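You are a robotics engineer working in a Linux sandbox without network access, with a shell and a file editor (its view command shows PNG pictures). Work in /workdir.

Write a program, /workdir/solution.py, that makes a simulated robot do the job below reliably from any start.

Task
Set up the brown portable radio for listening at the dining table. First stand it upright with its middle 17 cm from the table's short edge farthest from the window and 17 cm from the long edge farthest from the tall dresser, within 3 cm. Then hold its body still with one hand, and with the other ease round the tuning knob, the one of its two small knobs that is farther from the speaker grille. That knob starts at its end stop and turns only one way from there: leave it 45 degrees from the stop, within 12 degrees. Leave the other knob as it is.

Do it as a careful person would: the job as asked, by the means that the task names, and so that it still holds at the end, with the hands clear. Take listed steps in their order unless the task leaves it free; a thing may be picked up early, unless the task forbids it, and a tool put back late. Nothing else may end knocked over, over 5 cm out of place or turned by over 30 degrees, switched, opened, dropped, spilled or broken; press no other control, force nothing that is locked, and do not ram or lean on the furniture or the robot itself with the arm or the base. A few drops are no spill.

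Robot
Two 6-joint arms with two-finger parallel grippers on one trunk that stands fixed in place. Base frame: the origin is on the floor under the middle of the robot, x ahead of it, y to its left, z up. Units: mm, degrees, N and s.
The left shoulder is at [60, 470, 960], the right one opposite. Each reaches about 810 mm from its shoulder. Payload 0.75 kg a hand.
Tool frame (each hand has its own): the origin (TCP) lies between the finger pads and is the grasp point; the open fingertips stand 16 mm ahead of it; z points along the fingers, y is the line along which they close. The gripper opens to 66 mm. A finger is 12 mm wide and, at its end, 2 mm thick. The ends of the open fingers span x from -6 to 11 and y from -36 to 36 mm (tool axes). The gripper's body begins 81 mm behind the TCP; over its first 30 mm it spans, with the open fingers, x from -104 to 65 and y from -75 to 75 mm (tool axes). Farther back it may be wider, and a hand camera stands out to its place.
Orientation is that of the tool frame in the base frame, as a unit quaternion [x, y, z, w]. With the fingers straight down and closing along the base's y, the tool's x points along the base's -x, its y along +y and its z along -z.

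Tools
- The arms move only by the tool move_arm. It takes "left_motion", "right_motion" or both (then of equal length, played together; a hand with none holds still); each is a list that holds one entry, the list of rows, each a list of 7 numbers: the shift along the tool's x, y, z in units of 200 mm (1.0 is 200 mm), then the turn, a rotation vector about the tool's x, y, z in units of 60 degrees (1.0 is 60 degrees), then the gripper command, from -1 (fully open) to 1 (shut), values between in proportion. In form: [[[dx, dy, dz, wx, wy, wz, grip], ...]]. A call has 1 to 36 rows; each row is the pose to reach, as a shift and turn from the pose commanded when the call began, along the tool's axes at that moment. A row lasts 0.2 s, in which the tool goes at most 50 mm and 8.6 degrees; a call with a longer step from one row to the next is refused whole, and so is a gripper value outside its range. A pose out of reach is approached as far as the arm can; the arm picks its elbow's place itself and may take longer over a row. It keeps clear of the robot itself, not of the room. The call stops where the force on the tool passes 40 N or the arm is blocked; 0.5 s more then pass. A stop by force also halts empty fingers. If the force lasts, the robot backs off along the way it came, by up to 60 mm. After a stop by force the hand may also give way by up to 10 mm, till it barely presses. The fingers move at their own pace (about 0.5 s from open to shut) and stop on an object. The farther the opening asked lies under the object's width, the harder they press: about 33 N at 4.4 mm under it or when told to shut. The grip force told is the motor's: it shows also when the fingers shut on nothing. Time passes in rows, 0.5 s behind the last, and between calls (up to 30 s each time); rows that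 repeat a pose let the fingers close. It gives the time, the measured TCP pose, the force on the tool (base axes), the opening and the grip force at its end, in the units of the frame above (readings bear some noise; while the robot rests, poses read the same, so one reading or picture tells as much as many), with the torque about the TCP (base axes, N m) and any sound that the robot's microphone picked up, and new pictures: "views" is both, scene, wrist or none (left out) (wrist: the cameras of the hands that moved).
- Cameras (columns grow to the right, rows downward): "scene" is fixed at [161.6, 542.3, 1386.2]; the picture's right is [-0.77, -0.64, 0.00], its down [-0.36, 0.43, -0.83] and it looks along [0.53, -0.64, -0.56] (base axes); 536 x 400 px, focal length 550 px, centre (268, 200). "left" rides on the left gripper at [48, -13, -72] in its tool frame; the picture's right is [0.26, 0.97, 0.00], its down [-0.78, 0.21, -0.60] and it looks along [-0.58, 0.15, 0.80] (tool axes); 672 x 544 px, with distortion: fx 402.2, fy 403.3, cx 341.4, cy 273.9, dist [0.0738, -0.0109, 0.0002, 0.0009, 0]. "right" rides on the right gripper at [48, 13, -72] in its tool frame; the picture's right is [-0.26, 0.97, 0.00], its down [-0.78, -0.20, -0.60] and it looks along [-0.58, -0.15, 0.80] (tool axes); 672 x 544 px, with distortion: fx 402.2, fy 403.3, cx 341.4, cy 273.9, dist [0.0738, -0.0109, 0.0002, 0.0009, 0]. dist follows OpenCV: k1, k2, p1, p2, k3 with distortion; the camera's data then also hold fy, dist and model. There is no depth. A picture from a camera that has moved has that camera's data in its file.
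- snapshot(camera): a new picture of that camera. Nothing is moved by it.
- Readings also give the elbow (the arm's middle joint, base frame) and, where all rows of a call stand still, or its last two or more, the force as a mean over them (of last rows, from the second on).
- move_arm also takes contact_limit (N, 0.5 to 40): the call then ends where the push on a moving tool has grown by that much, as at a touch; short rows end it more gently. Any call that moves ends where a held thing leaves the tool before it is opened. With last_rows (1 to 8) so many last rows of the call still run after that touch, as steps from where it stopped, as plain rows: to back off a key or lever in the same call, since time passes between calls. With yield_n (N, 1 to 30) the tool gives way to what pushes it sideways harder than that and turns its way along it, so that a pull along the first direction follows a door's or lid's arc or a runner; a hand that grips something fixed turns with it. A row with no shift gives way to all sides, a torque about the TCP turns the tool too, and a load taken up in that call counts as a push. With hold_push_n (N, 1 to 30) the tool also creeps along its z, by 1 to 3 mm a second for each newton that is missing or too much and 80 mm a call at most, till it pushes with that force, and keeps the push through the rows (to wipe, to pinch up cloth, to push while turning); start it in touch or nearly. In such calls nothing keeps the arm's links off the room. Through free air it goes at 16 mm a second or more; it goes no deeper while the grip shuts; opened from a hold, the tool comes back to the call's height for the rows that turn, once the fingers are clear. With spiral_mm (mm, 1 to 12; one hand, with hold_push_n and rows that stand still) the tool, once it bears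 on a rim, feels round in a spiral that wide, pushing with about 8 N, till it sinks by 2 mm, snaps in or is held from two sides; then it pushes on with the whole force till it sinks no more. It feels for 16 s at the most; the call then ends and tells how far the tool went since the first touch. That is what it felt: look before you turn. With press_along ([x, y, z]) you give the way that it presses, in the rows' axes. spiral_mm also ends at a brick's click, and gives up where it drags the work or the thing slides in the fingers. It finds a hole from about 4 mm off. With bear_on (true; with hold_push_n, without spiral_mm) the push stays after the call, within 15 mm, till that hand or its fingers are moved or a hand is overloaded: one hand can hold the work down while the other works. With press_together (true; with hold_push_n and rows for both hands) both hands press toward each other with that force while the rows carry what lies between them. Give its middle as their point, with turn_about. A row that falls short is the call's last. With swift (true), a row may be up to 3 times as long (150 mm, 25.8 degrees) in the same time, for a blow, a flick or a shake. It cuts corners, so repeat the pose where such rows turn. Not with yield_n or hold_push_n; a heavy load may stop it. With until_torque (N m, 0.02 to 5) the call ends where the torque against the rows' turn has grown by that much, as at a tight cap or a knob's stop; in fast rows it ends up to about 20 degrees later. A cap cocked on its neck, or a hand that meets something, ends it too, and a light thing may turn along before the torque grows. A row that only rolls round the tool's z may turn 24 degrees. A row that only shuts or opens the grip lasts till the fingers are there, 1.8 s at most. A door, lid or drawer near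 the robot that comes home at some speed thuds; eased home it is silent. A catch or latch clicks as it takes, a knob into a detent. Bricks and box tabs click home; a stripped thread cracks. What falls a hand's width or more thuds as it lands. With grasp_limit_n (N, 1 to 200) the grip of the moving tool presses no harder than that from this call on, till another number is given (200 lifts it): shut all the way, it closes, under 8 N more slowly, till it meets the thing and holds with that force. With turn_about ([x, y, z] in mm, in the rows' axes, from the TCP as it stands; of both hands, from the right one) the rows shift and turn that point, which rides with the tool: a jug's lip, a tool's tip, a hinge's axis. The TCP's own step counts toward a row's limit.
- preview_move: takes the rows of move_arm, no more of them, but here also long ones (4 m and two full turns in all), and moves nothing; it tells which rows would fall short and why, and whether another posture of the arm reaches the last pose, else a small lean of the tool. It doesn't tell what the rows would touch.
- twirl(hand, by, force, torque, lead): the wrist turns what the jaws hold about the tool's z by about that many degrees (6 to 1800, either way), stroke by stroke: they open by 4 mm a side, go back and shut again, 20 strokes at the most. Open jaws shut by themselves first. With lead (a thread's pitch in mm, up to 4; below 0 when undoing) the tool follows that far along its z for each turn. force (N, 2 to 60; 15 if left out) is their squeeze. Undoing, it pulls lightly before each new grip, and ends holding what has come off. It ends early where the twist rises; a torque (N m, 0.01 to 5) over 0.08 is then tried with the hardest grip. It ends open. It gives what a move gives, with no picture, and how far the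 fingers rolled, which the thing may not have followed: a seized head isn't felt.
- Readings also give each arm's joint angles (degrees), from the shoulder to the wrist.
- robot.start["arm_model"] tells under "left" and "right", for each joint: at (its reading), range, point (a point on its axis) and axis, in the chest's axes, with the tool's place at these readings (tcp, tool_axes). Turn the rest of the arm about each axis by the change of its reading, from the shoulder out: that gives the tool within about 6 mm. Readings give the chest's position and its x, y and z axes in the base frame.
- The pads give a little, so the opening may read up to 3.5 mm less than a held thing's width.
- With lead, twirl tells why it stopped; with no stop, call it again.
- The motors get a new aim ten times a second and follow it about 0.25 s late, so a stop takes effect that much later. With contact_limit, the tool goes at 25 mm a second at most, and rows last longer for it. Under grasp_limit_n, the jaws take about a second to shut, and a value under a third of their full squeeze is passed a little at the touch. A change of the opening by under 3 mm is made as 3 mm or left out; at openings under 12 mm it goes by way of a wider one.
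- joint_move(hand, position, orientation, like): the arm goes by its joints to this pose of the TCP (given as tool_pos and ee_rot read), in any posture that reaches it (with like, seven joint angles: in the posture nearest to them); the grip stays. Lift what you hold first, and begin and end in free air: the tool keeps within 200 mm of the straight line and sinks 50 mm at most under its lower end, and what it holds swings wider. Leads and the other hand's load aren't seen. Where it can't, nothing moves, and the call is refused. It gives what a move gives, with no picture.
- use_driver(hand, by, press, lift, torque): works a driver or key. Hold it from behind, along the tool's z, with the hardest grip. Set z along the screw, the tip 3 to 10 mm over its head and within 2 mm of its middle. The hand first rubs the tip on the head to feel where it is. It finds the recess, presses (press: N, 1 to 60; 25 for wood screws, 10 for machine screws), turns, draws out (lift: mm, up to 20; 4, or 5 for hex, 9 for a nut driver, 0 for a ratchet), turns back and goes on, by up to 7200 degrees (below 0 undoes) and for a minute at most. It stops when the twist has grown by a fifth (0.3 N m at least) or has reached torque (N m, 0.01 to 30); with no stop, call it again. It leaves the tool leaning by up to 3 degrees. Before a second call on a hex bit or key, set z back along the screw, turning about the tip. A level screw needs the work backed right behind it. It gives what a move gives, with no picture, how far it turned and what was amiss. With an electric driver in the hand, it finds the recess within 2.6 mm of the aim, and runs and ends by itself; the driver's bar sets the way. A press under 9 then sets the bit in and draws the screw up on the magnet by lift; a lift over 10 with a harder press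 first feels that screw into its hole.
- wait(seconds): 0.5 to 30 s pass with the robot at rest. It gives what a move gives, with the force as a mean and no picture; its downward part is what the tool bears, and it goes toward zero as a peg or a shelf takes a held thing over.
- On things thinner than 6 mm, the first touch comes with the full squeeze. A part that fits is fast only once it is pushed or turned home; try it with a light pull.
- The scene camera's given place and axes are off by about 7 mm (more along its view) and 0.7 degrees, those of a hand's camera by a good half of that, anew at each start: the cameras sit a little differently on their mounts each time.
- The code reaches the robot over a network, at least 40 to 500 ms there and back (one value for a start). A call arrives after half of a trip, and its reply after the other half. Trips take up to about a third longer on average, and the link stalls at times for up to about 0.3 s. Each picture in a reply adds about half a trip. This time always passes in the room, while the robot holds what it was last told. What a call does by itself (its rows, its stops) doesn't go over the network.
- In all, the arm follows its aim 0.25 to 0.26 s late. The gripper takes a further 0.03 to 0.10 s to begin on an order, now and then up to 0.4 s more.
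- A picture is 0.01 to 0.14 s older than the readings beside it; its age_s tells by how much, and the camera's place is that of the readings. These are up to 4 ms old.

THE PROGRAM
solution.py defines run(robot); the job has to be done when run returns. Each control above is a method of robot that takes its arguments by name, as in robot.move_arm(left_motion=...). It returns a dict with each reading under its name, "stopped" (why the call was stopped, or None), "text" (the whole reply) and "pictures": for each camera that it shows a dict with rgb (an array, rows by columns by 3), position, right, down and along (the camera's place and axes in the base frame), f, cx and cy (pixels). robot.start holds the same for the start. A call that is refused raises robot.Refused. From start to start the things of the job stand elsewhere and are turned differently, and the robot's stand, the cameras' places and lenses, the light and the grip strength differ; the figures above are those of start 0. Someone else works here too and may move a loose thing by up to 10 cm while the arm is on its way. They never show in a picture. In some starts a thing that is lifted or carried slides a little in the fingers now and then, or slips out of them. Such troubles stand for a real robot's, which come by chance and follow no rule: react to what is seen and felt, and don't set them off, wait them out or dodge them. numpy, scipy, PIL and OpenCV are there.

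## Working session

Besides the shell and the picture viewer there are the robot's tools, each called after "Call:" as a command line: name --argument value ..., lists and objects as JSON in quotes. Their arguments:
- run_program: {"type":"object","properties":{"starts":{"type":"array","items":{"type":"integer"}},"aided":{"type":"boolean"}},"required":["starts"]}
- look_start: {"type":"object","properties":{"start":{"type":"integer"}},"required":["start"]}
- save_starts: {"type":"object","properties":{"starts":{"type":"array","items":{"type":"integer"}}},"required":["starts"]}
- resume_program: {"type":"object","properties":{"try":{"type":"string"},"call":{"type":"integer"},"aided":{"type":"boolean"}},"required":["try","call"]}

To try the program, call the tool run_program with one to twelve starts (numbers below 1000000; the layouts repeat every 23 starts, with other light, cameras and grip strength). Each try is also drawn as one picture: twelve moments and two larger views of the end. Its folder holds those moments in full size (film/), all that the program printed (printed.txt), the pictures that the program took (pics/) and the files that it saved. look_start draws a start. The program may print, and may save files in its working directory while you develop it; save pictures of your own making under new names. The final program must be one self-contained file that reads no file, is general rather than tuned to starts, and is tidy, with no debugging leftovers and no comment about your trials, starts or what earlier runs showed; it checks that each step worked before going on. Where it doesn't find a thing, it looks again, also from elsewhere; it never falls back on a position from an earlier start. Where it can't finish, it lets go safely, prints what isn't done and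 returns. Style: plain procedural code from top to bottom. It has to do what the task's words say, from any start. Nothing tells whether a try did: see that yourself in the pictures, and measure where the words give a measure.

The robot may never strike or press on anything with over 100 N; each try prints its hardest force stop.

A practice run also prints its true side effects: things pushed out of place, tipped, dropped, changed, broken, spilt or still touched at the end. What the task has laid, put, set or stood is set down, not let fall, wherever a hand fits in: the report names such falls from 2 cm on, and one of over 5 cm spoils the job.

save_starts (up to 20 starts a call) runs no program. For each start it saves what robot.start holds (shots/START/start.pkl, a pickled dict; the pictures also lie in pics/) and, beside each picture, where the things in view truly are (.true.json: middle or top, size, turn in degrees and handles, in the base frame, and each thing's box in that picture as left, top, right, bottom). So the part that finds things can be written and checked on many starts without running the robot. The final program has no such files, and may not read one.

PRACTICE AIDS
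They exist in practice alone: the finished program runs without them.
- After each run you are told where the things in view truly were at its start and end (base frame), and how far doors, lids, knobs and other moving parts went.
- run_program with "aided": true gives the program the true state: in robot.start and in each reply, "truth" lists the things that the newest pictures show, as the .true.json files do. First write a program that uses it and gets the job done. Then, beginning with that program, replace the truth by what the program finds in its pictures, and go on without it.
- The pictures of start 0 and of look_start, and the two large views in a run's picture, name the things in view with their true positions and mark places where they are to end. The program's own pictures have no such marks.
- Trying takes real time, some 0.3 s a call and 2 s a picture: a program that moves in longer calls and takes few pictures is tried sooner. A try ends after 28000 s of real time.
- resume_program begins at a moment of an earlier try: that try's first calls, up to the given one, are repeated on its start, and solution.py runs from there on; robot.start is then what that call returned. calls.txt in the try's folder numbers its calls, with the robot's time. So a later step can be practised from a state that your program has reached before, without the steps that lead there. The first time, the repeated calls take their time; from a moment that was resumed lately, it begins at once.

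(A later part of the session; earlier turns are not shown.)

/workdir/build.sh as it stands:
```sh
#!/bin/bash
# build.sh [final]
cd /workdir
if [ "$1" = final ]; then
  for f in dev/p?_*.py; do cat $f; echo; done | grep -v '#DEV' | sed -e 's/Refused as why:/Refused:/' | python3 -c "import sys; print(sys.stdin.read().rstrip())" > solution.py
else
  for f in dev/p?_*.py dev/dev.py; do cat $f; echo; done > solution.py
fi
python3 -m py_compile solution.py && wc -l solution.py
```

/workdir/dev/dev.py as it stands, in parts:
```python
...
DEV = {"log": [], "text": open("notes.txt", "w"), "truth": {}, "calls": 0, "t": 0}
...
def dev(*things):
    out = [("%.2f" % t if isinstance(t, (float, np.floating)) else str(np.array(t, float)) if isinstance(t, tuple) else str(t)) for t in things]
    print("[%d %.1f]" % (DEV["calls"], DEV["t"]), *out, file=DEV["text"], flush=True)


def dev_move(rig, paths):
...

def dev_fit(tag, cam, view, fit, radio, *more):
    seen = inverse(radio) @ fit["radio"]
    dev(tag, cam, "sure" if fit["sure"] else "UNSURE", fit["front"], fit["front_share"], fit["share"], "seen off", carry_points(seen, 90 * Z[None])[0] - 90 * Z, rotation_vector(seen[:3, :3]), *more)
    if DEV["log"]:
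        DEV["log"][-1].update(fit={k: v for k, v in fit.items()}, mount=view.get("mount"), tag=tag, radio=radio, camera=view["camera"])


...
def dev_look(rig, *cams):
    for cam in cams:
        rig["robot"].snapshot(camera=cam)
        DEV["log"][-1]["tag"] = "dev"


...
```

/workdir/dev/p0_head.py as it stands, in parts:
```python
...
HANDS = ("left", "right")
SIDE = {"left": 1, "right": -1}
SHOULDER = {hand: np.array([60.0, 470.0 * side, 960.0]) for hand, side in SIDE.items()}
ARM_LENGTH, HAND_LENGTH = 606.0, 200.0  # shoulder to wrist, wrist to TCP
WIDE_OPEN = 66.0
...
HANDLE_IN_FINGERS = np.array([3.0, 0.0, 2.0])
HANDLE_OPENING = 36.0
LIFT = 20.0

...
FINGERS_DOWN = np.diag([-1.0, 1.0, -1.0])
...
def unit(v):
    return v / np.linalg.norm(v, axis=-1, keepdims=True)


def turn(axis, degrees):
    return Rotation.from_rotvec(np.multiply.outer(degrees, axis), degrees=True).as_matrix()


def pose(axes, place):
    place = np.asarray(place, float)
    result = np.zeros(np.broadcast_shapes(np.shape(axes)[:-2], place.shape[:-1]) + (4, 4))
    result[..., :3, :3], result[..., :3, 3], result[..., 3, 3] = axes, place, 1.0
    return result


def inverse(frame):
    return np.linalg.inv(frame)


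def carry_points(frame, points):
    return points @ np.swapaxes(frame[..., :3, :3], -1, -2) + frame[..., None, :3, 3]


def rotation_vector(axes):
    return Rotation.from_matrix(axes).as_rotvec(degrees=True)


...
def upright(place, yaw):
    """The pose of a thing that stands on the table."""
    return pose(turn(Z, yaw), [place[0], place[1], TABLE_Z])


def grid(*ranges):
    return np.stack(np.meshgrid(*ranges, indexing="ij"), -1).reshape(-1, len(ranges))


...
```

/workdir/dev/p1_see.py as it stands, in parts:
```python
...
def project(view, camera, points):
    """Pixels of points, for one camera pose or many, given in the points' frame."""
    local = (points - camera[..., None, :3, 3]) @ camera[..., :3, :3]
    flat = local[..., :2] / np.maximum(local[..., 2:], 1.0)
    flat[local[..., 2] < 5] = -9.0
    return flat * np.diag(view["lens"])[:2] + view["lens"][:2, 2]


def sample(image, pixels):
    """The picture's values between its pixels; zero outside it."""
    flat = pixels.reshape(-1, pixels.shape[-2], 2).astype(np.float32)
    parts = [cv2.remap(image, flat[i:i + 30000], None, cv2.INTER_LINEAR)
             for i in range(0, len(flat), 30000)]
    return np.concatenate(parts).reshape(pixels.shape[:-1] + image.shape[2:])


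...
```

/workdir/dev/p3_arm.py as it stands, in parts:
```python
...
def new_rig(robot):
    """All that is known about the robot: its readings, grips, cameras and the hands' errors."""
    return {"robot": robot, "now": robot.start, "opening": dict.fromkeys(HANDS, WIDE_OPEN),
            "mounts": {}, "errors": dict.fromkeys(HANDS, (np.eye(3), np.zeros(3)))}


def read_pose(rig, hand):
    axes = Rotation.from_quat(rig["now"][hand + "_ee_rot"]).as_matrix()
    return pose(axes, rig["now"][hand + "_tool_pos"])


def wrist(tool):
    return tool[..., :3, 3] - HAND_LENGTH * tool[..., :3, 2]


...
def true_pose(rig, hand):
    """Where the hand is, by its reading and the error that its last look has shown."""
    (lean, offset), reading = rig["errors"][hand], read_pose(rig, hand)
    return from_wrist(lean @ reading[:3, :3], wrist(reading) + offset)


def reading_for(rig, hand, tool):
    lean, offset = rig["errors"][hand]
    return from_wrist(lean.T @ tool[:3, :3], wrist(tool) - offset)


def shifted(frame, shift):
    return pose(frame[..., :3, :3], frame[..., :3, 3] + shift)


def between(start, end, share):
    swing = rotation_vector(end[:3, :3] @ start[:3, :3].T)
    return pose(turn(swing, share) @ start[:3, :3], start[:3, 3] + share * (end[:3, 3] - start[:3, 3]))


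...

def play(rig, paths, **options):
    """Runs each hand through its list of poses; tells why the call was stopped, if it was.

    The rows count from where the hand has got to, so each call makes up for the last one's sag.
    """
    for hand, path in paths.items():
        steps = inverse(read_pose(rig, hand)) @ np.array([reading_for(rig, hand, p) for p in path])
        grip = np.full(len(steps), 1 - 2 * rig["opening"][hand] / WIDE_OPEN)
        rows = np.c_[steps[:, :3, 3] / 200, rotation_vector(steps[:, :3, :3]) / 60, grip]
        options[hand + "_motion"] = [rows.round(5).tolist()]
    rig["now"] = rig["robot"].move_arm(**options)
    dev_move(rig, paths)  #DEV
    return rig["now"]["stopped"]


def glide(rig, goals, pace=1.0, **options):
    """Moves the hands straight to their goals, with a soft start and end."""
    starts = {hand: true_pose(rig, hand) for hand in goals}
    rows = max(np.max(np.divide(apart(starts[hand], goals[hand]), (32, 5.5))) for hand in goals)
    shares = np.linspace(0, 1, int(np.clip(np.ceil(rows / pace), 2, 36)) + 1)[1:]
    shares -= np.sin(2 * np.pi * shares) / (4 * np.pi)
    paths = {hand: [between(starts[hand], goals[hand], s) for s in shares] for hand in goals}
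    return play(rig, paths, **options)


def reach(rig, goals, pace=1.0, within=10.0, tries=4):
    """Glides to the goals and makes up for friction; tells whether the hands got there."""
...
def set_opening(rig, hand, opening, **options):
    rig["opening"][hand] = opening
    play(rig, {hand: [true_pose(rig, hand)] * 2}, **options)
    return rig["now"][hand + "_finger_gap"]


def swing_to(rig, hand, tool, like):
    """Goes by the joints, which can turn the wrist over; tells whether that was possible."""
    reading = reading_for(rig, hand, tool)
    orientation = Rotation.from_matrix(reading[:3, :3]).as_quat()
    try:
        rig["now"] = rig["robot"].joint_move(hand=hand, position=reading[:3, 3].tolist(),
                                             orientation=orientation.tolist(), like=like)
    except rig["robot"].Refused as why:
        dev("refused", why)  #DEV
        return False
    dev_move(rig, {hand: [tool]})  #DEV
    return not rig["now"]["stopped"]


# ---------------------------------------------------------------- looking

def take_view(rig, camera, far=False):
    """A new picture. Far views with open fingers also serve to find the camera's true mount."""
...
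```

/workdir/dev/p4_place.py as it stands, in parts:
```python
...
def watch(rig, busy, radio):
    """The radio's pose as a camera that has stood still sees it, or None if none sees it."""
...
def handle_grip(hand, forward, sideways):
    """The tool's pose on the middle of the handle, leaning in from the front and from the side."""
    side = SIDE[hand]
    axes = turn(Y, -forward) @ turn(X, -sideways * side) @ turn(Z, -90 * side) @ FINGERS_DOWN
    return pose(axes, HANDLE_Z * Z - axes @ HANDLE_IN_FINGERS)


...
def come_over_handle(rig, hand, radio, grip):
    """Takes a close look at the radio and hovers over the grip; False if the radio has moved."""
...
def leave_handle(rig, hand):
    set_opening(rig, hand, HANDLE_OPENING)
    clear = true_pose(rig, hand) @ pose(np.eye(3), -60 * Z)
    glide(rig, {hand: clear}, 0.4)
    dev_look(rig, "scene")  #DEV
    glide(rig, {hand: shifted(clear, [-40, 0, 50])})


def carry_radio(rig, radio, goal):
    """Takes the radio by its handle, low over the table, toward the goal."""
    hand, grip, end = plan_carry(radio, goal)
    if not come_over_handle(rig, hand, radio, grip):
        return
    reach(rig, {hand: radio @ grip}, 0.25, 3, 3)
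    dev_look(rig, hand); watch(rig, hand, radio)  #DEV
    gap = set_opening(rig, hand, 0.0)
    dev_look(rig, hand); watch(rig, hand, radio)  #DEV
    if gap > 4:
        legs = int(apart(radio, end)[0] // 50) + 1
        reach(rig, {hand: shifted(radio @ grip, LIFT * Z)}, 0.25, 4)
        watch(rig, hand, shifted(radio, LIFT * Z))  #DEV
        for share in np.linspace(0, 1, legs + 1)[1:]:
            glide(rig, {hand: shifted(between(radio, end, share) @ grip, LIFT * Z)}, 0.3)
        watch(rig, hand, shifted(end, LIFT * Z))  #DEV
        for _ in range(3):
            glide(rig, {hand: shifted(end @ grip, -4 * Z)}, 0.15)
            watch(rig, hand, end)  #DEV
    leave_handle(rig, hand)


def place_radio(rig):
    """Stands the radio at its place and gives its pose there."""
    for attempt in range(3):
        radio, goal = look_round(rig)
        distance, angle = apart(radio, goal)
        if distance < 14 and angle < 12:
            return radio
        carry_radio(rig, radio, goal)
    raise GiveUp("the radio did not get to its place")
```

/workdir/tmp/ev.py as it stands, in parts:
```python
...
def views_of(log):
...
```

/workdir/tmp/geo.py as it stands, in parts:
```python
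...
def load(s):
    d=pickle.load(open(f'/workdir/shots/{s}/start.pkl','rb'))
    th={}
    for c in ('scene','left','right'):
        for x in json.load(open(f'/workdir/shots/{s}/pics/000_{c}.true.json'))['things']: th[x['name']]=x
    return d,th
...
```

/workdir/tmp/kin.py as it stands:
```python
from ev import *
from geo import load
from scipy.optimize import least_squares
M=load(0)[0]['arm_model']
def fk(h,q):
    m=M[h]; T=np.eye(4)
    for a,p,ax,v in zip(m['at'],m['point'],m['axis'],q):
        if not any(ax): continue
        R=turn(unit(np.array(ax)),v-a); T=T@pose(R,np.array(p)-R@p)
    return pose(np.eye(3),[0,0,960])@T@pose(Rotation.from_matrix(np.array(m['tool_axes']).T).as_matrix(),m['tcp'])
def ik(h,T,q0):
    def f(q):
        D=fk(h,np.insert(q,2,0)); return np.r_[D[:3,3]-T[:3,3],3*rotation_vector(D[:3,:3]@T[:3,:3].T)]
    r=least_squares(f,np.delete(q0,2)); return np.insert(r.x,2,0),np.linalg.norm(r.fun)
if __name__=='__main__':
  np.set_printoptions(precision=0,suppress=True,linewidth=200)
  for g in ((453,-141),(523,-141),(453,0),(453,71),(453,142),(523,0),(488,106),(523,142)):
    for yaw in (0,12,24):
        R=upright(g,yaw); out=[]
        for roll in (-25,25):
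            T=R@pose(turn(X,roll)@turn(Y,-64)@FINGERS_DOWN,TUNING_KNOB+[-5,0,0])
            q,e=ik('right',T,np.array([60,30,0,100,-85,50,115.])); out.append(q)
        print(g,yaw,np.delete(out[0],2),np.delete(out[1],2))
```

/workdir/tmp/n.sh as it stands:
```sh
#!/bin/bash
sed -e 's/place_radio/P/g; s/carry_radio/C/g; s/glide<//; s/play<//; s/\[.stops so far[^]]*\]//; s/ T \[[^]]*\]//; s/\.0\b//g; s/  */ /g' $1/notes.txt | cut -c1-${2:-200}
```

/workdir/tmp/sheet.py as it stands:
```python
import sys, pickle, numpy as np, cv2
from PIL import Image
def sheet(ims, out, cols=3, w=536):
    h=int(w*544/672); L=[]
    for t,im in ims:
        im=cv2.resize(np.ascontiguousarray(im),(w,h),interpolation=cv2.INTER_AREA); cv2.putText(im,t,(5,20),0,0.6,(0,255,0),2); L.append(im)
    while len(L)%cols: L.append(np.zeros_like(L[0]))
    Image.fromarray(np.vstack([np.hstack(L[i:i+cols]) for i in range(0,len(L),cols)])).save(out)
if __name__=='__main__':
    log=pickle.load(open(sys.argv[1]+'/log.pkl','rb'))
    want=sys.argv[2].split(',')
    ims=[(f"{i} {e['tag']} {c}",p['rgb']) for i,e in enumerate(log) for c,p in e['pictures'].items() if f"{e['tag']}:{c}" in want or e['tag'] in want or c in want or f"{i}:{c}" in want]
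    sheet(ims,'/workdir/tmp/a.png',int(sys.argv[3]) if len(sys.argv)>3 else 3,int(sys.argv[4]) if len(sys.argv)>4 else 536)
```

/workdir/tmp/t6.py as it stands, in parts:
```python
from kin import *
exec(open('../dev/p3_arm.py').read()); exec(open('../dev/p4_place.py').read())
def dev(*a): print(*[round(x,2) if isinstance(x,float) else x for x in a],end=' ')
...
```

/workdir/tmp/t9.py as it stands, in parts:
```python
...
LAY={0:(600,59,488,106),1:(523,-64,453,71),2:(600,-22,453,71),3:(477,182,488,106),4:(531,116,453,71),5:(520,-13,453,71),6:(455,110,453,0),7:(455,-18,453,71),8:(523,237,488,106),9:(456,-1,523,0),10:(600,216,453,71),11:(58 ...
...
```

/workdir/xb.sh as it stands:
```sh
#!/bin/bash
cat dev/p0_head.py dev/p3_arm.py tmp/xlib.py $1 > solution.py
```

```bash
cd /workdir && python3 - <<'EOF'
import re
p='dev/p0_head.py'; s=open(p).read()
s=s.replace("ARM_LENGTH, HAND_LENGTH = 606.0, 200.0  # shoulder to wrist, wrist to TCP","UPPER_ARM, FOREARM, HAND_LENGTH = 306.0, 300.0, 200.0\nARM_LENGTH=606.0\nSHOULDER_STIFFNESS, HOLDING_TORQUE = 1.9, 7.0  # N m a degree; N m that keep the radio up")
s=s.replace("HANDLE_OPENING = 36.0","HANDLE_OPENING = 34.0").replace("LIFT = 20.0","LIFT = 28.0")
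open(p,'w').write(s)
p='dev/p3_arm.py'; s=open(p).read()
s=s.replace('''    return {"robot": robot, "now": robot.start, "opening": dict.fromkeys(HANDS, WIDE_OPEN),
            "mounts": {}, "errors": dict.fromkeys(HANDS, (np.eye(3), np.zeros(3)))}
''','''    rig = {"robot": robot, "now": robot.start, "opening": dict.fromkeys(HANDS, WIDE_OPEN),
           "mounts": {}, "errors": dict.fromkeys(HANDS, (np.eye(3), np.zeros(3)))}
    rig["aims"] = {hand: read_pose(rig, hand) for hand in HANDS}
    return rig
''')
old=s[s.index("def play("):s.index("def glide(")]
new='''def send(rig, aims, **options):
    """Commands each hand through its list of poses; tells why the call was stopped, if it was."""
    for hand, path in aims.items():
        steps = inverse(rig["aims"][hand]) @ np.array(path)
        grip = np.full(len(steps), 1 - 2 * rig["opening"][hand] / WIDE_OPEN)
        rows = np.c_[steps[:, :3, 3] / 200, rotation_vector(steps[:, :3, :3]) / 60, grip]
        options[hand + "_motion"] = [rows.round(6).tolist()]
    rig["now"] = rig["robot"].move_arm(**options)
    for hand, path in aims.items():
        rig["aims"][hand] = read_pose(rig, hand) if rig["now"]["stopped"] else path[-1]
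    return rig["now"]["stopped"]


def play(rig, paths, **options):
    """Runs the hands through true poses, counted from where they are, which makes up for sag."""
    aims = {hand: [rig["aims"][hand] @ inverse(read_pose(rig, hand)) @ reading_for(rig, hand, tool)
                   for tool in path] for hand, path in paths.items()}
    stopped = send(rig, aims, **options)
    dev_move(rig, paths)  #DEV
    return stopped


'''
s=s.replace(old,new)
s=s.replace('''    dev_move(rig, {hand: [tool]})  #DEV
''','''    rig["aims"][hand] = read_pose(rig, hand) if rig["now"]["stopped"] else reading
    dev_move(rig, {hand: [tool]})  #DEV
''')
s=s.replace('''# ---------------------------------------------------------------- looking
''','''# ---------------------------------------------------------------- moving an arm under load

def arm_angles(hand, tool):
    """The arm's bearing, the upper arm's rise and the elbow's bend for a pose of the tool."""
    x, y, z = np.moveaxis(wrist(tool) - SHOULDER[hand], -1, 0)
    square = x * x + y * y + z * z
    bend = np.arccos(np.clip((square - UPPER_ARM ** 2 - FOREARM ** 2) / (2 * UPPER_ARM * FOREARM), -1, 1))
    rise = np.arctan2(z, np.hypot(x, y)) + np.arctan2(np.sin(bend), UPPER_ARM / FOREARM + np.cos(bend))
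    return np.degrees(np.stack([np.arctan2(y, x), rise, bend], -1))


def forearm(hand, angles):
    """The pose of the forearm's end, with x along the forearm."""
    upper = turn(Z, angles[..., 0]) @ turn(Y, -angles[..., 1])
    axes = upper @ turn(Y, angles[..., 2])
    return pose(axes, SHOULDER[hand] + UPPER_ARM * upper[..., 0] + FOREARM * axes[..., 0])


def arm_torques(rig, hand):
    """With how many N m the arm swings, and its shoulder and elbow lift, friction included."""
    place, force = wrist(read_pose(rig, hand)), np.array(rig["now"][hand + "_ft_force"]) / 1000
    shoulder, elbow = (np.cross(force, place - joint) for joint in (SHOULDER[hand], rig["now"][hand + "_elbow"]))
    axis = unit(np.cross(place - SHOULDER[hand], Z))
    return np.array([shoulder[2], shoulder @ axis, elbow @ axis])


def hoist(rig, hand, target, torque=HOLDING_TORQUE):
    """Moves a loaded hand toward a pose. The shoulder is too weak to raise the radio, so it only
    holds with the given torque, or sinks; the elbow sets the height."""
    reading, aim, wanted = read_pose(rig, hand), rig["aims"][hand], reading_for(rig, hand, target)
    angles, aim_angles, goal_angles = (arm_angles(hand, tool) for tool in (reading, aim, wanted))
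    extra = np.zeros(3)
    if goal_angles[1] > angles[1] - 1.0:
        height = wrist(wanted)[2] - SHOULDER[hand][2] - UPPER_ARM * np.sin(np.radians(angles[1]))
        goal_angles[1:] = angles[1], angles[1] - np.degrees(np.arcsin(height / FOREARM))
        extra[1] = np.clip((torque - arm_torques(rig, hand)[1]) / SHOULDER_STIFFNESS, -2, 2)
    on_arm, aim_on_arm = (inverse(forearm(hand, a)) @ tool for a, tool in ((angles, reading), (aim_angles, aim)))
    bend = rotation_vector(forearm(hand, goal_angles)[:3, :3].T @ wanted[:3, :3] @ on_arm[:3, :3].T)
    change = goal_angles - angles + extra
    rows = int(np.clip(np.ceil(max(*np.abs(change) / [0.6, 0.6, 0.5], np.linalg.norm(bend) / 1.5)), 2, 36))
    shares = np.linspace(0, 1, rows + 1)[1:]
    path = forearm(hand, aim_angles + np.outer(shares, change)) @ pose(turn(bend, shares), np.zeros(3)) @ aim_on_arm
    stopped = send(rig, {hand: path})
    dev_load(rig, hand, target, rows)  #DEV
    return stopped


# ---------------------------------------------------------------- looking
''')
open(p,'w').write(s)

p='dev/dev.py'; s=open(p).read()
s=s.replace('''def dev_fit(''','''def dev_load(rig, hand, target, rows):
    r = rig["now"]; tool = true_pose(rig, hand); m = read_pose(rig, hand); a = rig["aims"][hand]
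    am, aa = arm_angles(hand, m), arm_angles(hand, a)
    lag = rotation_vector((inverse(forearm(hand, aa)) @ a)[:3, :3] @ (inverse(forearm(hand, am)) @ m)[:3, :3].T)
    dev("  hoist n=%d" % rows, "err", tool[:3, 3] - target[:3, 3], rotation_vector(tool[:3, :3] @ target[:3, :3].T), "tau", arm_torques(rig, hand), "|F| %.0f" % np.linalg.norm(r[hand + "_ft_force"]),
        "lag", aa - am, lag, "q", np.delete(r[hand + "_joint angles"], 2).round().astype(int).tolist(), "gap", r[hand + "_finger_gap"], (r["stopped"] or "")[:50])


def dev_fit(''')
open(p,'w').write(s)

p='dev/p4_place.py'; s=open(p).read()
old=s[s.index("def carry_radio("):s.index("def place_radio(")]
new='''def carry_radio(rig, radio, goal):
    """Takes the radio by its handle, low over the table, toward the goal."""
    hand, grip, end = "left", handle_grip("left", 55, 15), upright(goal[:3, 3], 45)
    if not come_over_handle(rig, hand, radio, grip):
        return
    reach(rig, {hand: shifted(radio @ grip, 2 * Z)}, 0.25, 3, 3)
    dev_look(rig, hand); watch(rig, hand, radio)  #DEV
    gap = set_opening(rig, hand, 0.0)
    dev_look(rig, hand); watch(rig, hand, radio)  #DEV
    for height in (5, 12, 20, LIFT, LIFT):
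        hoist(rig, hand, shifted(radio @ grip, height * Z))
        watch(rig, hand, shifted(radio, height * Z))
    for share in np.linspace(0, 1, 7)[1:].tolist() + [1, 1]:
        hoist(rig, hand, shifted(between(radio, end, share) @ grip, LIFT * Z))
        watch(rig, hand, shifted(between(radio, end, share), LIFT * Z))
    dev_look(rig, hand, "scene")
    for height, torque in ((15, 7), (5, 6), (0, 5), (-3, 3), (-3, 1), (-3, 0)):
        hoist(rig, hand, shifted(end @ grip, height * Z), torque)
        watch(rig, hand, end)
    leave_handle(rig, hand)
    watch(rig, hand, end)
    raise GiveUp


'''
s=s.replace(old,new)
open(p,'w').write(s)
EOF
cat > dev/p6_run.py <<'EOF'

def run(robot):
    rig = new_rig(robot)
    for hand in HANDS:
        take_view(rig, hand, far=True)
    starts = {hand: true_pose(rig, hand) for hand in HANDS}
    glide(rig, {hand: shifted(tool, [-60, 0, 1100 - tool[2, 3]]) for hand, tool in starts.items()})
    try:
        radio = place_radio(rig)
    except GiveUp as why:
        print("Not done:", why)
EOF
./build.sh
```

```text
875 solution.py
```

Call:
run_program --starts '[0]' --aided true

```text
start 0: the program ran to its end; ended at 59 s after 67 calls; force stops 0; side effects: none; picture: runs/012_start0/film.png
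truly, at the start (base frame, mm): radio middle [600.0, 59.0, 856.0], turned -90.0 degrees; dining table top [1096.0, 318.0, 760.0], turned -135.0 degrees; radio tuning knob middle [548.0, -40.0, 816.0], turned to 0.0 degrees (shut 0.0, open 270.0); radio volume knob middle [548.0, 7.0, 816.0], turned to 0.0 degrees (shut 0.0, open 270.0)
truly, at the end (base frame, mm): radio middle [494.0, 101.0, 856.0], turned -45.0 degrees; radio tuning knob middle [527.0, -5.0, 816.0], turned to 0.0 degrees (shut 0.0, open 270.0); radio volume knob middle [494.0, 28.0, 816.0], turned to 0.0 degrees (shut 0.0, open 270.0)
truly, parts that move: radio tuning knob turns from 0 (shut) to 270 (open) degrees: 0 at the start, 0 to 0 on the way, 0 at the end; radio volume knob turns from 0 (shut) to 270 (open) degrees: 0 at the start, 0 to 0 on the way, 0 at the end
Not done:
```

```bash
cd /workdir && tmp/n.sh runs/012_start0 230 | sed -n '18,200p'
```

```text
[7 3.8] survey [589. 61.] 0.49 goal [475.9 111.4] corner yaw -44.28 off [113.1 -50.4]
[8 9.5] reach left n=14 at [ 432.4 137.3 1043.1] err [-7. 2.7 2.1] [-0.6 0.7 -0.4] F [-13.3, 12.3, -6.5] gap 66.10 0.10 q [48, 13, 80, -20, 63, -52] 
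[9 9.5] truth [600, 59, 856] 0.00 0 760.00 [0, 0]
[9 9.5] sight left sure 93 0.85 0.84 seen off [ 2.4 -2.7 -4.6] [ 0.3 0.6 -0. ] [6.3 0.7]
[10 11.4] reach left n=5 at [550.7 67.9 993.8] err [-0.4 -2. -0.7] [ 0.6 0.4 -0.2] F [-15, 15.4, -0.9] gap 34.00 0.10 q [45, 32, 72, -44, 32, -24] 
[11 12.4] reach left n=2 at [556.7 68.2 977.7] err [ 5.6 -1.8 8.2] [-0.9 -1. -0.3] F [1.3, -2.8, 6] gap 34.00 0.00 q [45, 34, 74, -50, 28, -17] 
[12 13.4] reach left n=2 at [553.6 72.5 967.1] err [ 2.5 2.5 -2.4] [-0.2 -0.1 0.4] F [4, -3.3, 3.7] gap 34.00 0.10 q [45, 34, 75, -51, 28, -16] 
[13 14.4] reach left n=2 at [549.9 69.8 965.5] err [-1.2 -0.2 -4. ] [0.4 0. 0.1] F [6.2, -5.2, 4] gap 34.00 0.00 q [45, 34, 76, -51, 28, -16] 
[14 15.3] reach left n=2 at [548.2 69.9 963.5] err [-2.9 -0. -6. ] [ 0.7 0.5 -0.2] F [-11.9, 11.9, -1.7] gap 34.00 0.10 q [45, 34, 76, -50, 28, -17] 
[15 15.3] truth [600, 59, 856] 0.00 0 760.00 [0, 0]
[15 15.3] watch right sure 112 0.88 0.80 seen off [ 1.1 0.5 -1.1] [-0.1 0.2 -0. ]
[16 17.3] reach left n=6 at [585.1 57.8 952.8] err [-1.7 -0.9 6.2] [-0.4 -0. 0. ] F [-18.2, 17.2, 1.2] gap 34.00 0.00 q [43, 41, 64, -45, 29, -23] 
[17 18.3] reach left n=2 at [587.3 59.1 948. ] err [0.5 0.4 1.5] [-0. -0. -0.] F [-12.4, 11.4, 3.4] gap 34.00 0.10 q [43, 42, 64, -45, 28, -23] 
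[18 18.3] truth [600, 59, 856] 0.00 0 760.00 [0, 0]
[19 18.3] truth [600, 59, 856] 0.00 0 760.00 [0, 0]
[19 18.3] watch right sure 97 0.76 0.73 seen off [ 3.7 1.9 -3.6] [-0.1 0.6 0.3]
[20 19.9] set_opening<C left n=2 at [586.8 59.1 943.6] err [-0.5 0.1 -4.4] [ 0.2 0.5 -0. ] F [-18.9, 19.2, -0.5] gap 8.30 33.00 q [43, 42, 64, -44, 28, -24] 
[21 19.9] truth [601, 59, 856] 0.00 1 760.00 [0, 0]
[22 19.9] truth [601, 59, 856] 0.00 1 760.00 [0, 0]
[22 19.9] watch right sure 100 0.78 0.73 seen off [ 4.4 2. -2.4] [-0.2 1. 0.5]
[23 21.7] hoist n=4 err [ 0.5 1.6 -4.4] [0.2 0.6 0.4] tau [-1. 2.7 5. ] |F| 28 lag [ 0. 1.7 -0.9] [ 0.7 -0.7 -0.2] q [43, 42, 64, -44, 29, -24] gap 8.30 
[24 21.7] truth [601, 60, 858] 1.00 1 761.00 [0, 0]
[24 21.7] watch right sure 102 0.80 0.74 seen off [ 3.8 2.5 -5. ] [-0.3 0.9 0.9]
[25 23.4] hoist n=4 err [ 3.7 -1.4 1.4] [-0.1 0.1 0.2] tau [-0.8 7.6 5.4] |F| 19 lag [-0.1 3.7 -0.5] [ 0.8 -1.1 -0.3] q [43, 42, 62, -43, 30, -26] gap 8.30 
[26 23.4] truth [605, 56, 870] 0.00 1 774.00 [0, 0]
[26 23.4] watch right sure 101 0.79 0.74 seen off [ 8.8 -0.3 0.4] [-0.2 -0.1 0.9]
[27 24.9] hoist n=3 err [ 4. -3.1 -1.5] [-0.1 -0.3 0.2] tau [-1.2 8.3 6.3] |F| 23 lag [-0.1 3.3 -1.1] [ 0.7 -0.3 -0.5] q [43, 42, 61, -42, 30, -27] gap 8.30 
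[28 24.9] truth [606, 55, 875] 0.00 0 778.00 [0, 0]
[28 24.9] watch right sure 101 0.79 0.75 seen off [ 8.8 -3. -1.5] [-0.4 -0.7 0.7]
[29 26.8] hoist n=5 err [ 4.2 -5.7 -0.3] [ 0. 0.2 -0.2] tau [-0.4 5.6 5.6] |F| 25 lag [-0. 2.7 -1. ] [ 0.8 -0.5 -0.3] q [43, 42, 59, -39, 32, -31] gap 8.30 
[30 26.8] truth [606, 52, 885] 0.00 1 787.00 [0, 0]
[30 26.8] watch right sure 102 0.80 0.74 seen off [ 7.6 -5.7 0.9] [-0.1 -0.5 0.3]
[31 28.1] hoist n=2 err [ 5.1 -5.6 2.2] [-0.1 0.1 -0. ] tau [-0.4 6.9 5.5] |F| 21 lag [-0. 3.4 -0.5] [ 1. -1. -0.3] q [43, 42, 59, -39, 32, -31] gap 8.30 
[32 28.1] truth [607, 52, 887] 0.00 1 790.00 [0, 0]
[32 28.1] watch right sure 99 0.77 0.72 seen off [ 9.3 -5.3 2.8] [-0.3 -0.7 0.6]
[33 30.4] hoist n=7 err [ 12.9 -11.4 4.5] [-0.4 -0.6 -0.2] tau [-0.4 8. 2.8] |F| 17 lag [-0.2 3.4 -0.1] [ 0.9 -0.6 0.1] q [46, 42, 58, -48, 39, -18] gap 8.30 
[34 30.4] truth [597, 53, 890] 7.00 1 791.00 [0, 0]
[34 30.4] watch right sure 102 0.80 0.75 seen off [ 14.6 -15.3 6.1] [-0.5 -1.5 0.5]
[35 32.9] hoist n=8 err [ 12.4 -15.4 0.4] [-0.3 0.3 0. ] tau [-0.4 6.5 2.4] |F| 13 lag [-0.2 3. 0.3] [ 1.4 -0.7 0.1] q [49, 42, 59, -52, 47, -9] gap 8.30 
[36 32.9] truth [576, 58, 886] 15.00 1 789.00 [0, 0]
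[36 32.9] watch right sure 110 0.86 0.81 seen off [ 7.4 -21.7 3.9] [-0.3 -0.9 0.7]
[37 35.1] hoist n=7 err [ 12.9 -16. -0.9] [ 0.1 0. -0.1] tau [-0.7 7.5 1.3] |F| 24 lag [-0.2 3.2 -0. ] [ 1.4 -0.3 0.3] q [51, 42, 59, -55, 55, -1] gap 8.30 
[38 35.1] truth [559, 65, 885] 22.00 0 788.00 [0, 0]
[38 35.1] watch right sure 109 0.85 0.80 seen off [ 7.1 -23.1 1.1] [ 0.3 -1.1 1.3]
[39 37.3] hoist n=7 err [ 10.8 -15.1 -1.9] [ 0.6 0.5 -0.1] tau [-1. 7.3 3. ] |F| 14 lag [-0.2 3. -0.1] [ 1.5 -0.6 0.3] q [53, 42, 59, -56, 63, 4] gap 8.30 
[40 37.3] truth [538, 74, 884] 29.00 0 787.00 [0, 0]
[40 37.3] watch right sure 111 0.87 0.83 seen off [ -0.4 -22. 2.1] [ 0.8 -1.3 1.2]
[41 39.5] hoist n=7 err [ 8.8 -12.6 -1.3] [0.3 0.2 0.3] tau [-0.5 7.8 4.7] |F| 16 lag [-0.2 2.8 -0.3] [ 1.5 -0.5 0. ] q [55, 42, 59, -57, 71, 10] gap 8.30 
[42 39.5] truth [518, 85, 885] 37.00 0 789.00 [0, 0]
[42 39.5] watch right sure 93 0.82 0.80 seen off [ -5.8 -20.5 4.5] [ 0.4 -1.8 1.6]
[43 41.6] hoist n=6 err [ 8.2 -12. 2.6] [ 0.2 -0.3 -0.4] tau [-0.7 5.3 5.5] |F| 25 lag [-0.1 2.4 -0.1] [ 1.2 -0.6 0.3] q [57, 42, 59, -57, 78, 15] gap 8.30 
[44 41.6] truth [499, 93, 889] 44.00 1 792.00 [0, 0]
[44 41.6] watch right sure 91 0.83 0.75 seen off [ 0.8 -22.1 1.1] [-1.4 -2.3 -0.3]
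[45 42.9] hoist n=2 err [ 6.7 -11.4 2.1] [ 0. -0.1 0.2] tau [-0.2 7.5 5.4] |F| 19 lag [-0. 3.3 0.4] [ 1.1 -1. 0. ] q [57, 42, 59, -57, 78, 15] gap 8.30 
[46 42.9] truth [498, 93, 888] 44.00 1 791.00 [0, 0]
[46 42.9] watch right sure 91 0.83 0.76 seen off [ -5.7 -19.1 4.9] [-0.5 -1.5 1. ]
[47 44.2] hoist n=2 err [ 7. -12.9 1.1] [-0.8 -0.2 0.1] tau [0.2 7.9 1.3] |F| 25 lag [0. 3. 0.6] [ 1.4 -0.5 -0.1] q [57, 42, 59, -56, 78, 16] gap 8.30 
[48 44.2] truth [498, 90, 888] 44.00 1 789.00 [0, 0]
[48 44.2] watch right sure 92 0.84 0.78 seen off [ -7.5 -21.2 4.2] [-1.3 -1.3 0.8]
[49 44.2] truth [498, 90, 888] 44.00 1 789.00 [0, 0]
[50 44.2] truth [498, 90, 888] 44.00 1 789.00 [0, 0]
[51 46.5] hoist n=6 err [ 4.2 -8.3 -4.8] [ 0.2 0.7 -0.1] tau [0.8 6.7 0.6] |F| 24 lag [0.1 2.6 0.2] [ 1.8 -0.5 0.1] q [57, 42, 62, -57, 76, 17] gap 8.30 
[52 46.5] truth [494, 97, 869] 44.00 0 772.00 [0, 0]
[52 46.5] watch right sure 85 0.79 0.74 seen off [ -4.8 -14. 12.1] [-0. -0.3 0.2]
[53 48.2] hoist n=3 err [ 4.4 -5.9 0.8] [0.2 0. 0.2] tau [0.4 6. 1. ] |F| 18 lag [0. 2.2 0.2] [ 1.8 -0.7 -0. ] q [57, 42, 63, -58, 76, 19] gap 8.30 
[54 48.2] truth [495, 99, 865] 44.00 1 767.00 [0, 0]
[54 48.2] watch right sure 87 0.81 0.74 seen off [ 5.1 -15.3 1.4] [-0.7 0.5 0.2]
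[55 49.7] hoist n=3 err [ 4.4 -5.5 1.7] [-0.4 -0.4 0.3] tau [0.3 4.3 0.8] |F| 13 lag [-0. 1.6 0.4] [ 1.8 -0.4 -0.3] q [57, 42, 64, -58, 75, 20] gap 8.30 
[56 49.7] truth [496, 98, 860] 45.00 1 761.00 [0, 0]
[56 49.7] watch right sure 86 0.80 0.74 seen off [ -0.7 -14.6 2. ] [-1. -0.1 1.2]
[57 51.1] hoist n=2 err [ 5.7 -5.6 1.1] [ 0.1 -0.9 -0.6] tau [-0.4 2.6 -1.2] |F| 18 lag [-0.1 1. 0.2] [0.9 0.3 0.2] q [57, 42, 65, -59, 74, 21] gap 8.30 
[58 51.1] truth [496, 99, 857] 45.00 1 760.00 [0, 0]
[58 51.1] watch right sure 84 0.79 0.75 seen off [ -2.3 -14. 0.5] [-0.2 -0.5 1.2]
[59 52.4] hoist n=2 err [ 4.3 -4.1 0.1] [ 0.5 -0.4 -0.2] tau [-1. 0.7 1.3] |F| 7 lag [-0.1 0.2 -0. ] [0.2 0.3 0.2] q [57, 42, 65, -58, 74, 20] gap 8.30 
[60 52.4] truth [494, 100, 856] 45.00 0 760.00 [0, 0]
[60 52.4] watch right sure 82 0.77 0.72 seen off [ -0.5 -11.5 -2. ] [0.1 0. 1.4]
[61 53.8] hoist n=2 err [ 3.5 -3.3 0.1] [ 0.5 -0.1 0.2] tau [-1.2 -0.4 2.5] |F| 20 lag [-0.1 -0.2 -0.1] [-0.1 0.2 0. ] q [57, 42, 65, -58, 75, 20] gap 8.30 
[62 53.8] truth [494, 101, 856] 45.00 0 760.00 [0, 0]
[62 53.8] watch right sure 86 0.80 0.74 seen off [ 1.2 -10.8 -3.5] [0. 0.3 1.4]
[63 56.2] set_opening<leave_handle left n=2 at [479.5 104.8 941.6] err [ 0. 0. -0.1] [ 0.1 0. -0.1] F [-3.9, 8.2, -1.8] gap 34.40 0.00 q [57, 42, 65, -58, 75, 20] 
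[64 57.8] leave_handle left n=5 at [434.9 82.3 951.5] err [ 0. 0.5 -23. ] [2.3 1.2 0.1] F [0, 2.6, -9.3] gap 34.40 0.20 q [62, 42, 64, -57, 82, 19] 
[65 57.8] truth [494, 101, 856] 45.00 0 760.00 [0, 0]
[66 59] leave_handle left n=3 at [ 395. 79.1 1030.9] err [ 0.2 -2.8 6.4] [-0.9 -0.3 -0.2] F [12, -23.7, 1] gap 34.40 0.10 q [66, 33, 63, -56, 88, 17] 
[67 59] truth [494, 101, 856] 45.00 0 760.00 [0, 0]
[67 59] watch right sure 100 0.93 0.79 seen off [ 2.1 -11.1 -4.1] [0.1 0.6 1.6]
```

View /workdir/runs/012_start0/film.png

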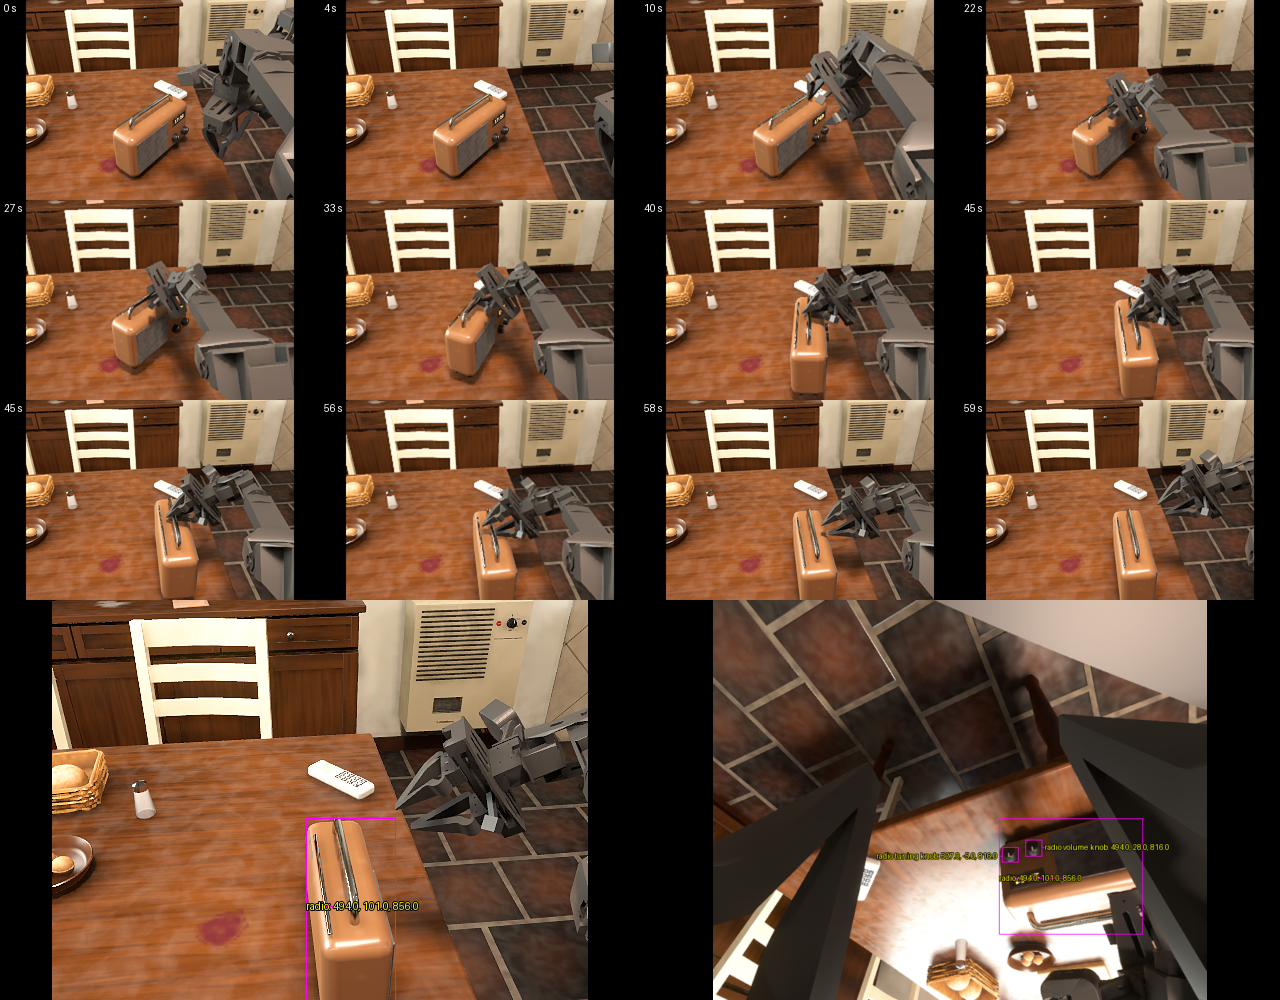

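```bash
cd /workdir && cat tmp/t4.py && python3 - <<'EOF'
import sys; sys.path.insert(0,'tmp')
import pickle
from sheet import sheet
ims=[]
for r in ('012_start0','005_start2','009_start3'):
    log=pickle.load(open(f'runs/{r}/log.pkl','rb'))
    ims+=[(r+c,p['rgb']) for e in [e for e in log if e['tag']=='search' or e['tag']=='snapshot'][2:5] for c,p in e['pictures'].items()]
sheet(ims,'tmp/a.png',3,520)
EOF
```

```text
from ev import *
np.set_printoptions(precision=1,suppress=True,linewidth=200)
def true_corner(t):
    a=np.array([1,1,0])/2**.5; b=np.array([1,-1,0])/2**.5
    return np.array(t['dining table']['top'])-750*a-450*b
ims=[]
for d in sorted(glob.glob('../runs/004_*')):
    V=views_of(pickle.load(open(d+'/log.pkl','rb'))); print(d)
    tr=V[-1]['truth']; T=truth_pose(tr)
    if 'dining table' not in tr: print('no table'); continue
    C=true_corner(tr); S={}
    for v in V:
        if v['tag'] not in ('survey','pre0','k0','f'): continue
        fit=search_radio(v,1.0 if v['cam']=='scene' else 3.5)
        if fit['sure']: S[v['tag']+v['cam']]=(v,T@fit['camera'])
    for keys in [[k] for k in S]+[[k for k in S if k.startswith('survey')]]:
        t=time.time(); c=find_corner([S[k] for k in keys],T)
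        print('  ',keys,None if c is None else (c[:3,3]-C,round(bearing(c[:3,0]),1),'goal err',carry_points(c,np.array([[170,170,0.]]))[0]-C-[240.4,0,0]),'%.1fs'%(time.time()-t))
        if len(keys)>1:
            for k in keys:
                v,cam=S[k]; im=np.clip(np.exp(v['light'])-15,0,255).astype(np.uint8); im[v['free']==0]//=2
                if c is not None:
                  for a in (X,Y):
                    for u in project(v,cam,carry_points(c,np.arange(0,500,15)[:,None]*a)):
                        if abs(u).max()<3000: cv2.circle(im,tuple(int(round(q)) for q in u),2,(0,255,0),-1)
                ims.append((d[-2:]+k,im))
sheet(ims,'a.png',4,450)
```

View /workdir/tmp/a.png

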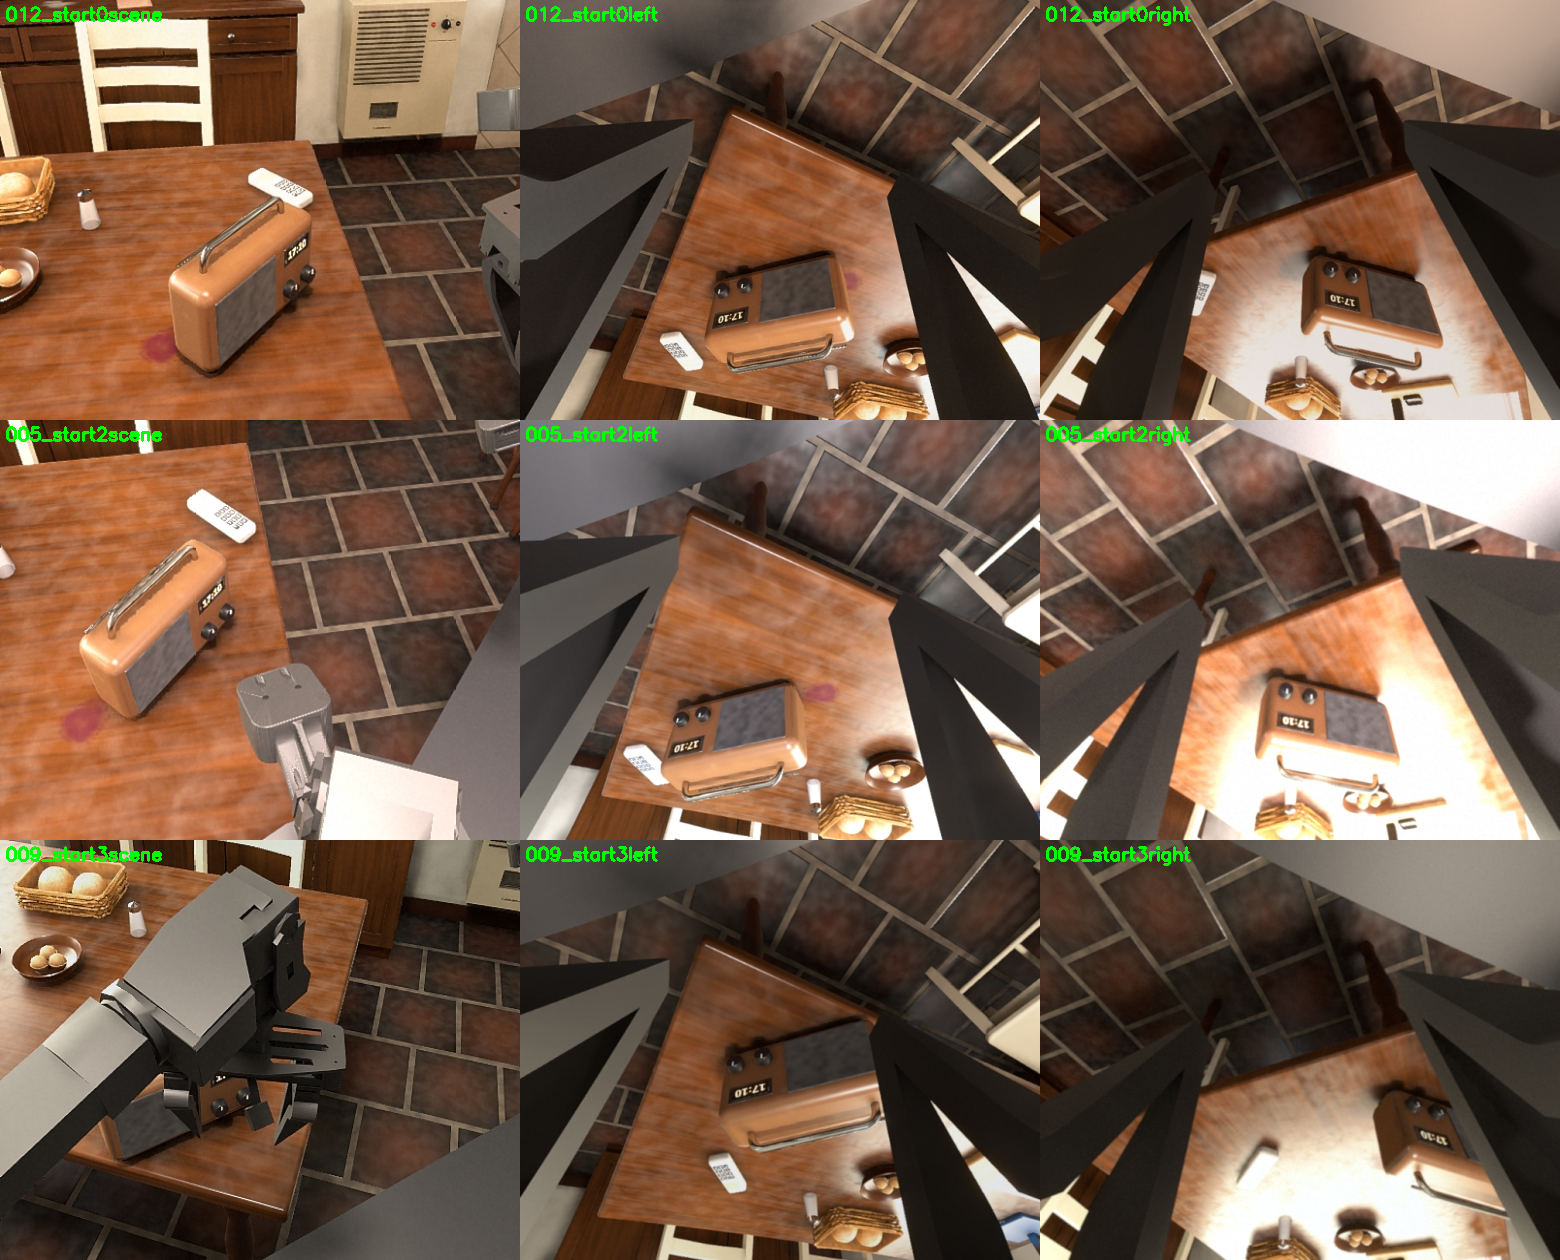

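```bash
cd /workdir/tmp && cat > t10.py <<'EOF'
from t9 import *
log=pickle.load(open('../runs/012_start0/log.pkl','rb'))
V={v['cam']:v for v in views_of(log[:3])}
np.set_printoptions(precision=2)
front=grid([-44],np.linspace(-115,115,7),np.linspace(25,150,4))
for h in HANDS:
    v=V[h]; side=SIDE[h]; m=v['nom']; free=cv2.erode(v['free'],np.ones((21,21),np.uint8),borderValue=0)
    S=[];G=[];E1=[];E2=[]
    for k,(x,y,gx,gy) in LAY.items():
        S.append(carry_points(upright((x,y),0),front)); G.append(carry_points(upright((gx,gy),25),front))
        C=upright((gx-240.4,gy),-45); E1.append(carry_points(C,np.linspace(20,380,12)[:,None]*X)); E2.append(carry_points(C,np.linspace(20,380,12)[:,None]*Y))
    P=[np.array(p) for p in (S,G,E1,E2)]; res=[]
    for x,y,z,head,pitch in grid([110,150,190],[140,200,260],[1080,1130,1180],np.arange(15,66,10),np.arange(0,41,5)):
        T=pose(turn(Z,-head*side)@turn(Y,-pitch)@FINGERS_DOWN,[x,y*side,z]); cam=T@m
        vis=[sample(free,project(v,cam,p.reshape(-1,3)).reshape(p.shape[:2]+(2,))).mean(1) for p in P]
        sc=sum(a.mean()+a.min() for a in vis)
        res.append((round(sc,2),x,y,z,head,pitch,np.array([a.mean() for a in vis]),np.array([a.min() for a in vis]),round(np.linalg.norm(cam[:3,3]-[500,70,840]))))
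    res.sort(key=lambda t:-t[0]); print(h)
    for r in res[:5]: print(*r)
    for r in [r for r in res if r[-1]<540][:4]: print('  near',*r)
    for r in [r for r in res if r[1:4]==(150,200,1130)][:3]: print('  mid',*r)
EOF
python3 t10.py
```

```text
left
6.61 190 260 1180 55 20 [0.95 1.   0.91 0.99] [0.68 1.   0.25 0.83] 585
6.58 110 260 1180 45 25 [0.93 1.   0.88 1.  ] [0.61 1.   0.25 0.92] 638
6.51 110 260 1180 55 25 [0.86 1.   0.98 0.95] [0.46 0.93 0.58 0.75] 636
6.48 190 260 1180 65 5 [0.77 0.99 0.99 0.99] [0.29 0.71 0.83 0.92] 584
6.41 190 260 1180 65 15 [0.81 0.99 0.97 0.95] [0.36 0.82 0.75 0.75] 583
  near 5.98 190 200 1130 45 15 [0.87 0.99 0.86 0.99] [0.46 0.89 0.08 0.83] 532
  near 5.77 190 200 1130 55 15 [0.77 0.98 0.94 0.89] [0.32 0.79 0.42 0.67] 530
  near 5.77 190 260 1080 55 0 [0.8  0.99 0.86 0.78] [0.32 0.86 0.5  0.67] 518
  near 5.77 190 260 1080 55 5 [0.78 0.99 0.85 0.91] [0.29 0.86 0.42 0.67] 520
  mid 5.7 150 200 1130 45 20 [0.83 0.98 0.87 0.97] [0.39 0.82 0.08 0.75] 560
  mid 5.65 150 200 1130 45 25 [0.88 1.   0.84 0.71] [0.5  0.89 0.25 0.58] 559
  mid 5.58 150 200 1130 55 10 [0.65 0.9  0.97 0.93] [0.14 0.57 0.67 0.75] 557
right
7.11 110 260 1180 55 15 [0.94 0.96 0.95 1.  ] [0.68 0.75 0.83 1.  ] 700
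6.99 110 260 1180 55 20 [0.92 0.96 0.99 1.  ] [0.57 0.71 0.83 1.  ] 701
6.96 190 260 1180 65 5 [0.93 0.96 0.95 1.  ] [0.57 0.71 0.83 1.  ] 651
6.95 190 260 1180 65 0 [0.96 0.96 0.86 1.  ] [0.71 0.71 0.75 1.  ] 649
6.88 110 260 1130 55 20 [0.92 0.94 0.94 1.  ] [0.57 0.68 0.83 1.  ] 674
  near 5.93 190 140 1080 55 0 [0.85 0.9  0.71 0.96] [0.43 0.5  0.67 0.92] 526
  near 5.91 190 140 1080 55 5 [0.83 0.87 0.87 0.93] [0.43 0.57 0.58 0.83] 528
  near 5.58 190 140 1080 45 0 [0.95 0.93 0.72 0.71] [0.71 0.46 0.5  0.58] 526
  near 5.53 190 140 1080 45 10 [0.91 0.93 0.87 0.64] [0.57 0.61 0.5  0.5 ] 530
  mid 6.66 150 200 1130 55 15 [0.88 0.94 0.97 1.  ] [0.57 0.64 0.67 1.  ] 615
  mid 6.54 150 200 1130 55 10 [0.89 0.93 0.91 0.96] [0.57 0.61 0.75 0.92] 614
  mid 6.27 150 200 1130 55 5 [0.92 0.92 0.78 0.96] [0.57 0.54 0.67 0.92] 612
```

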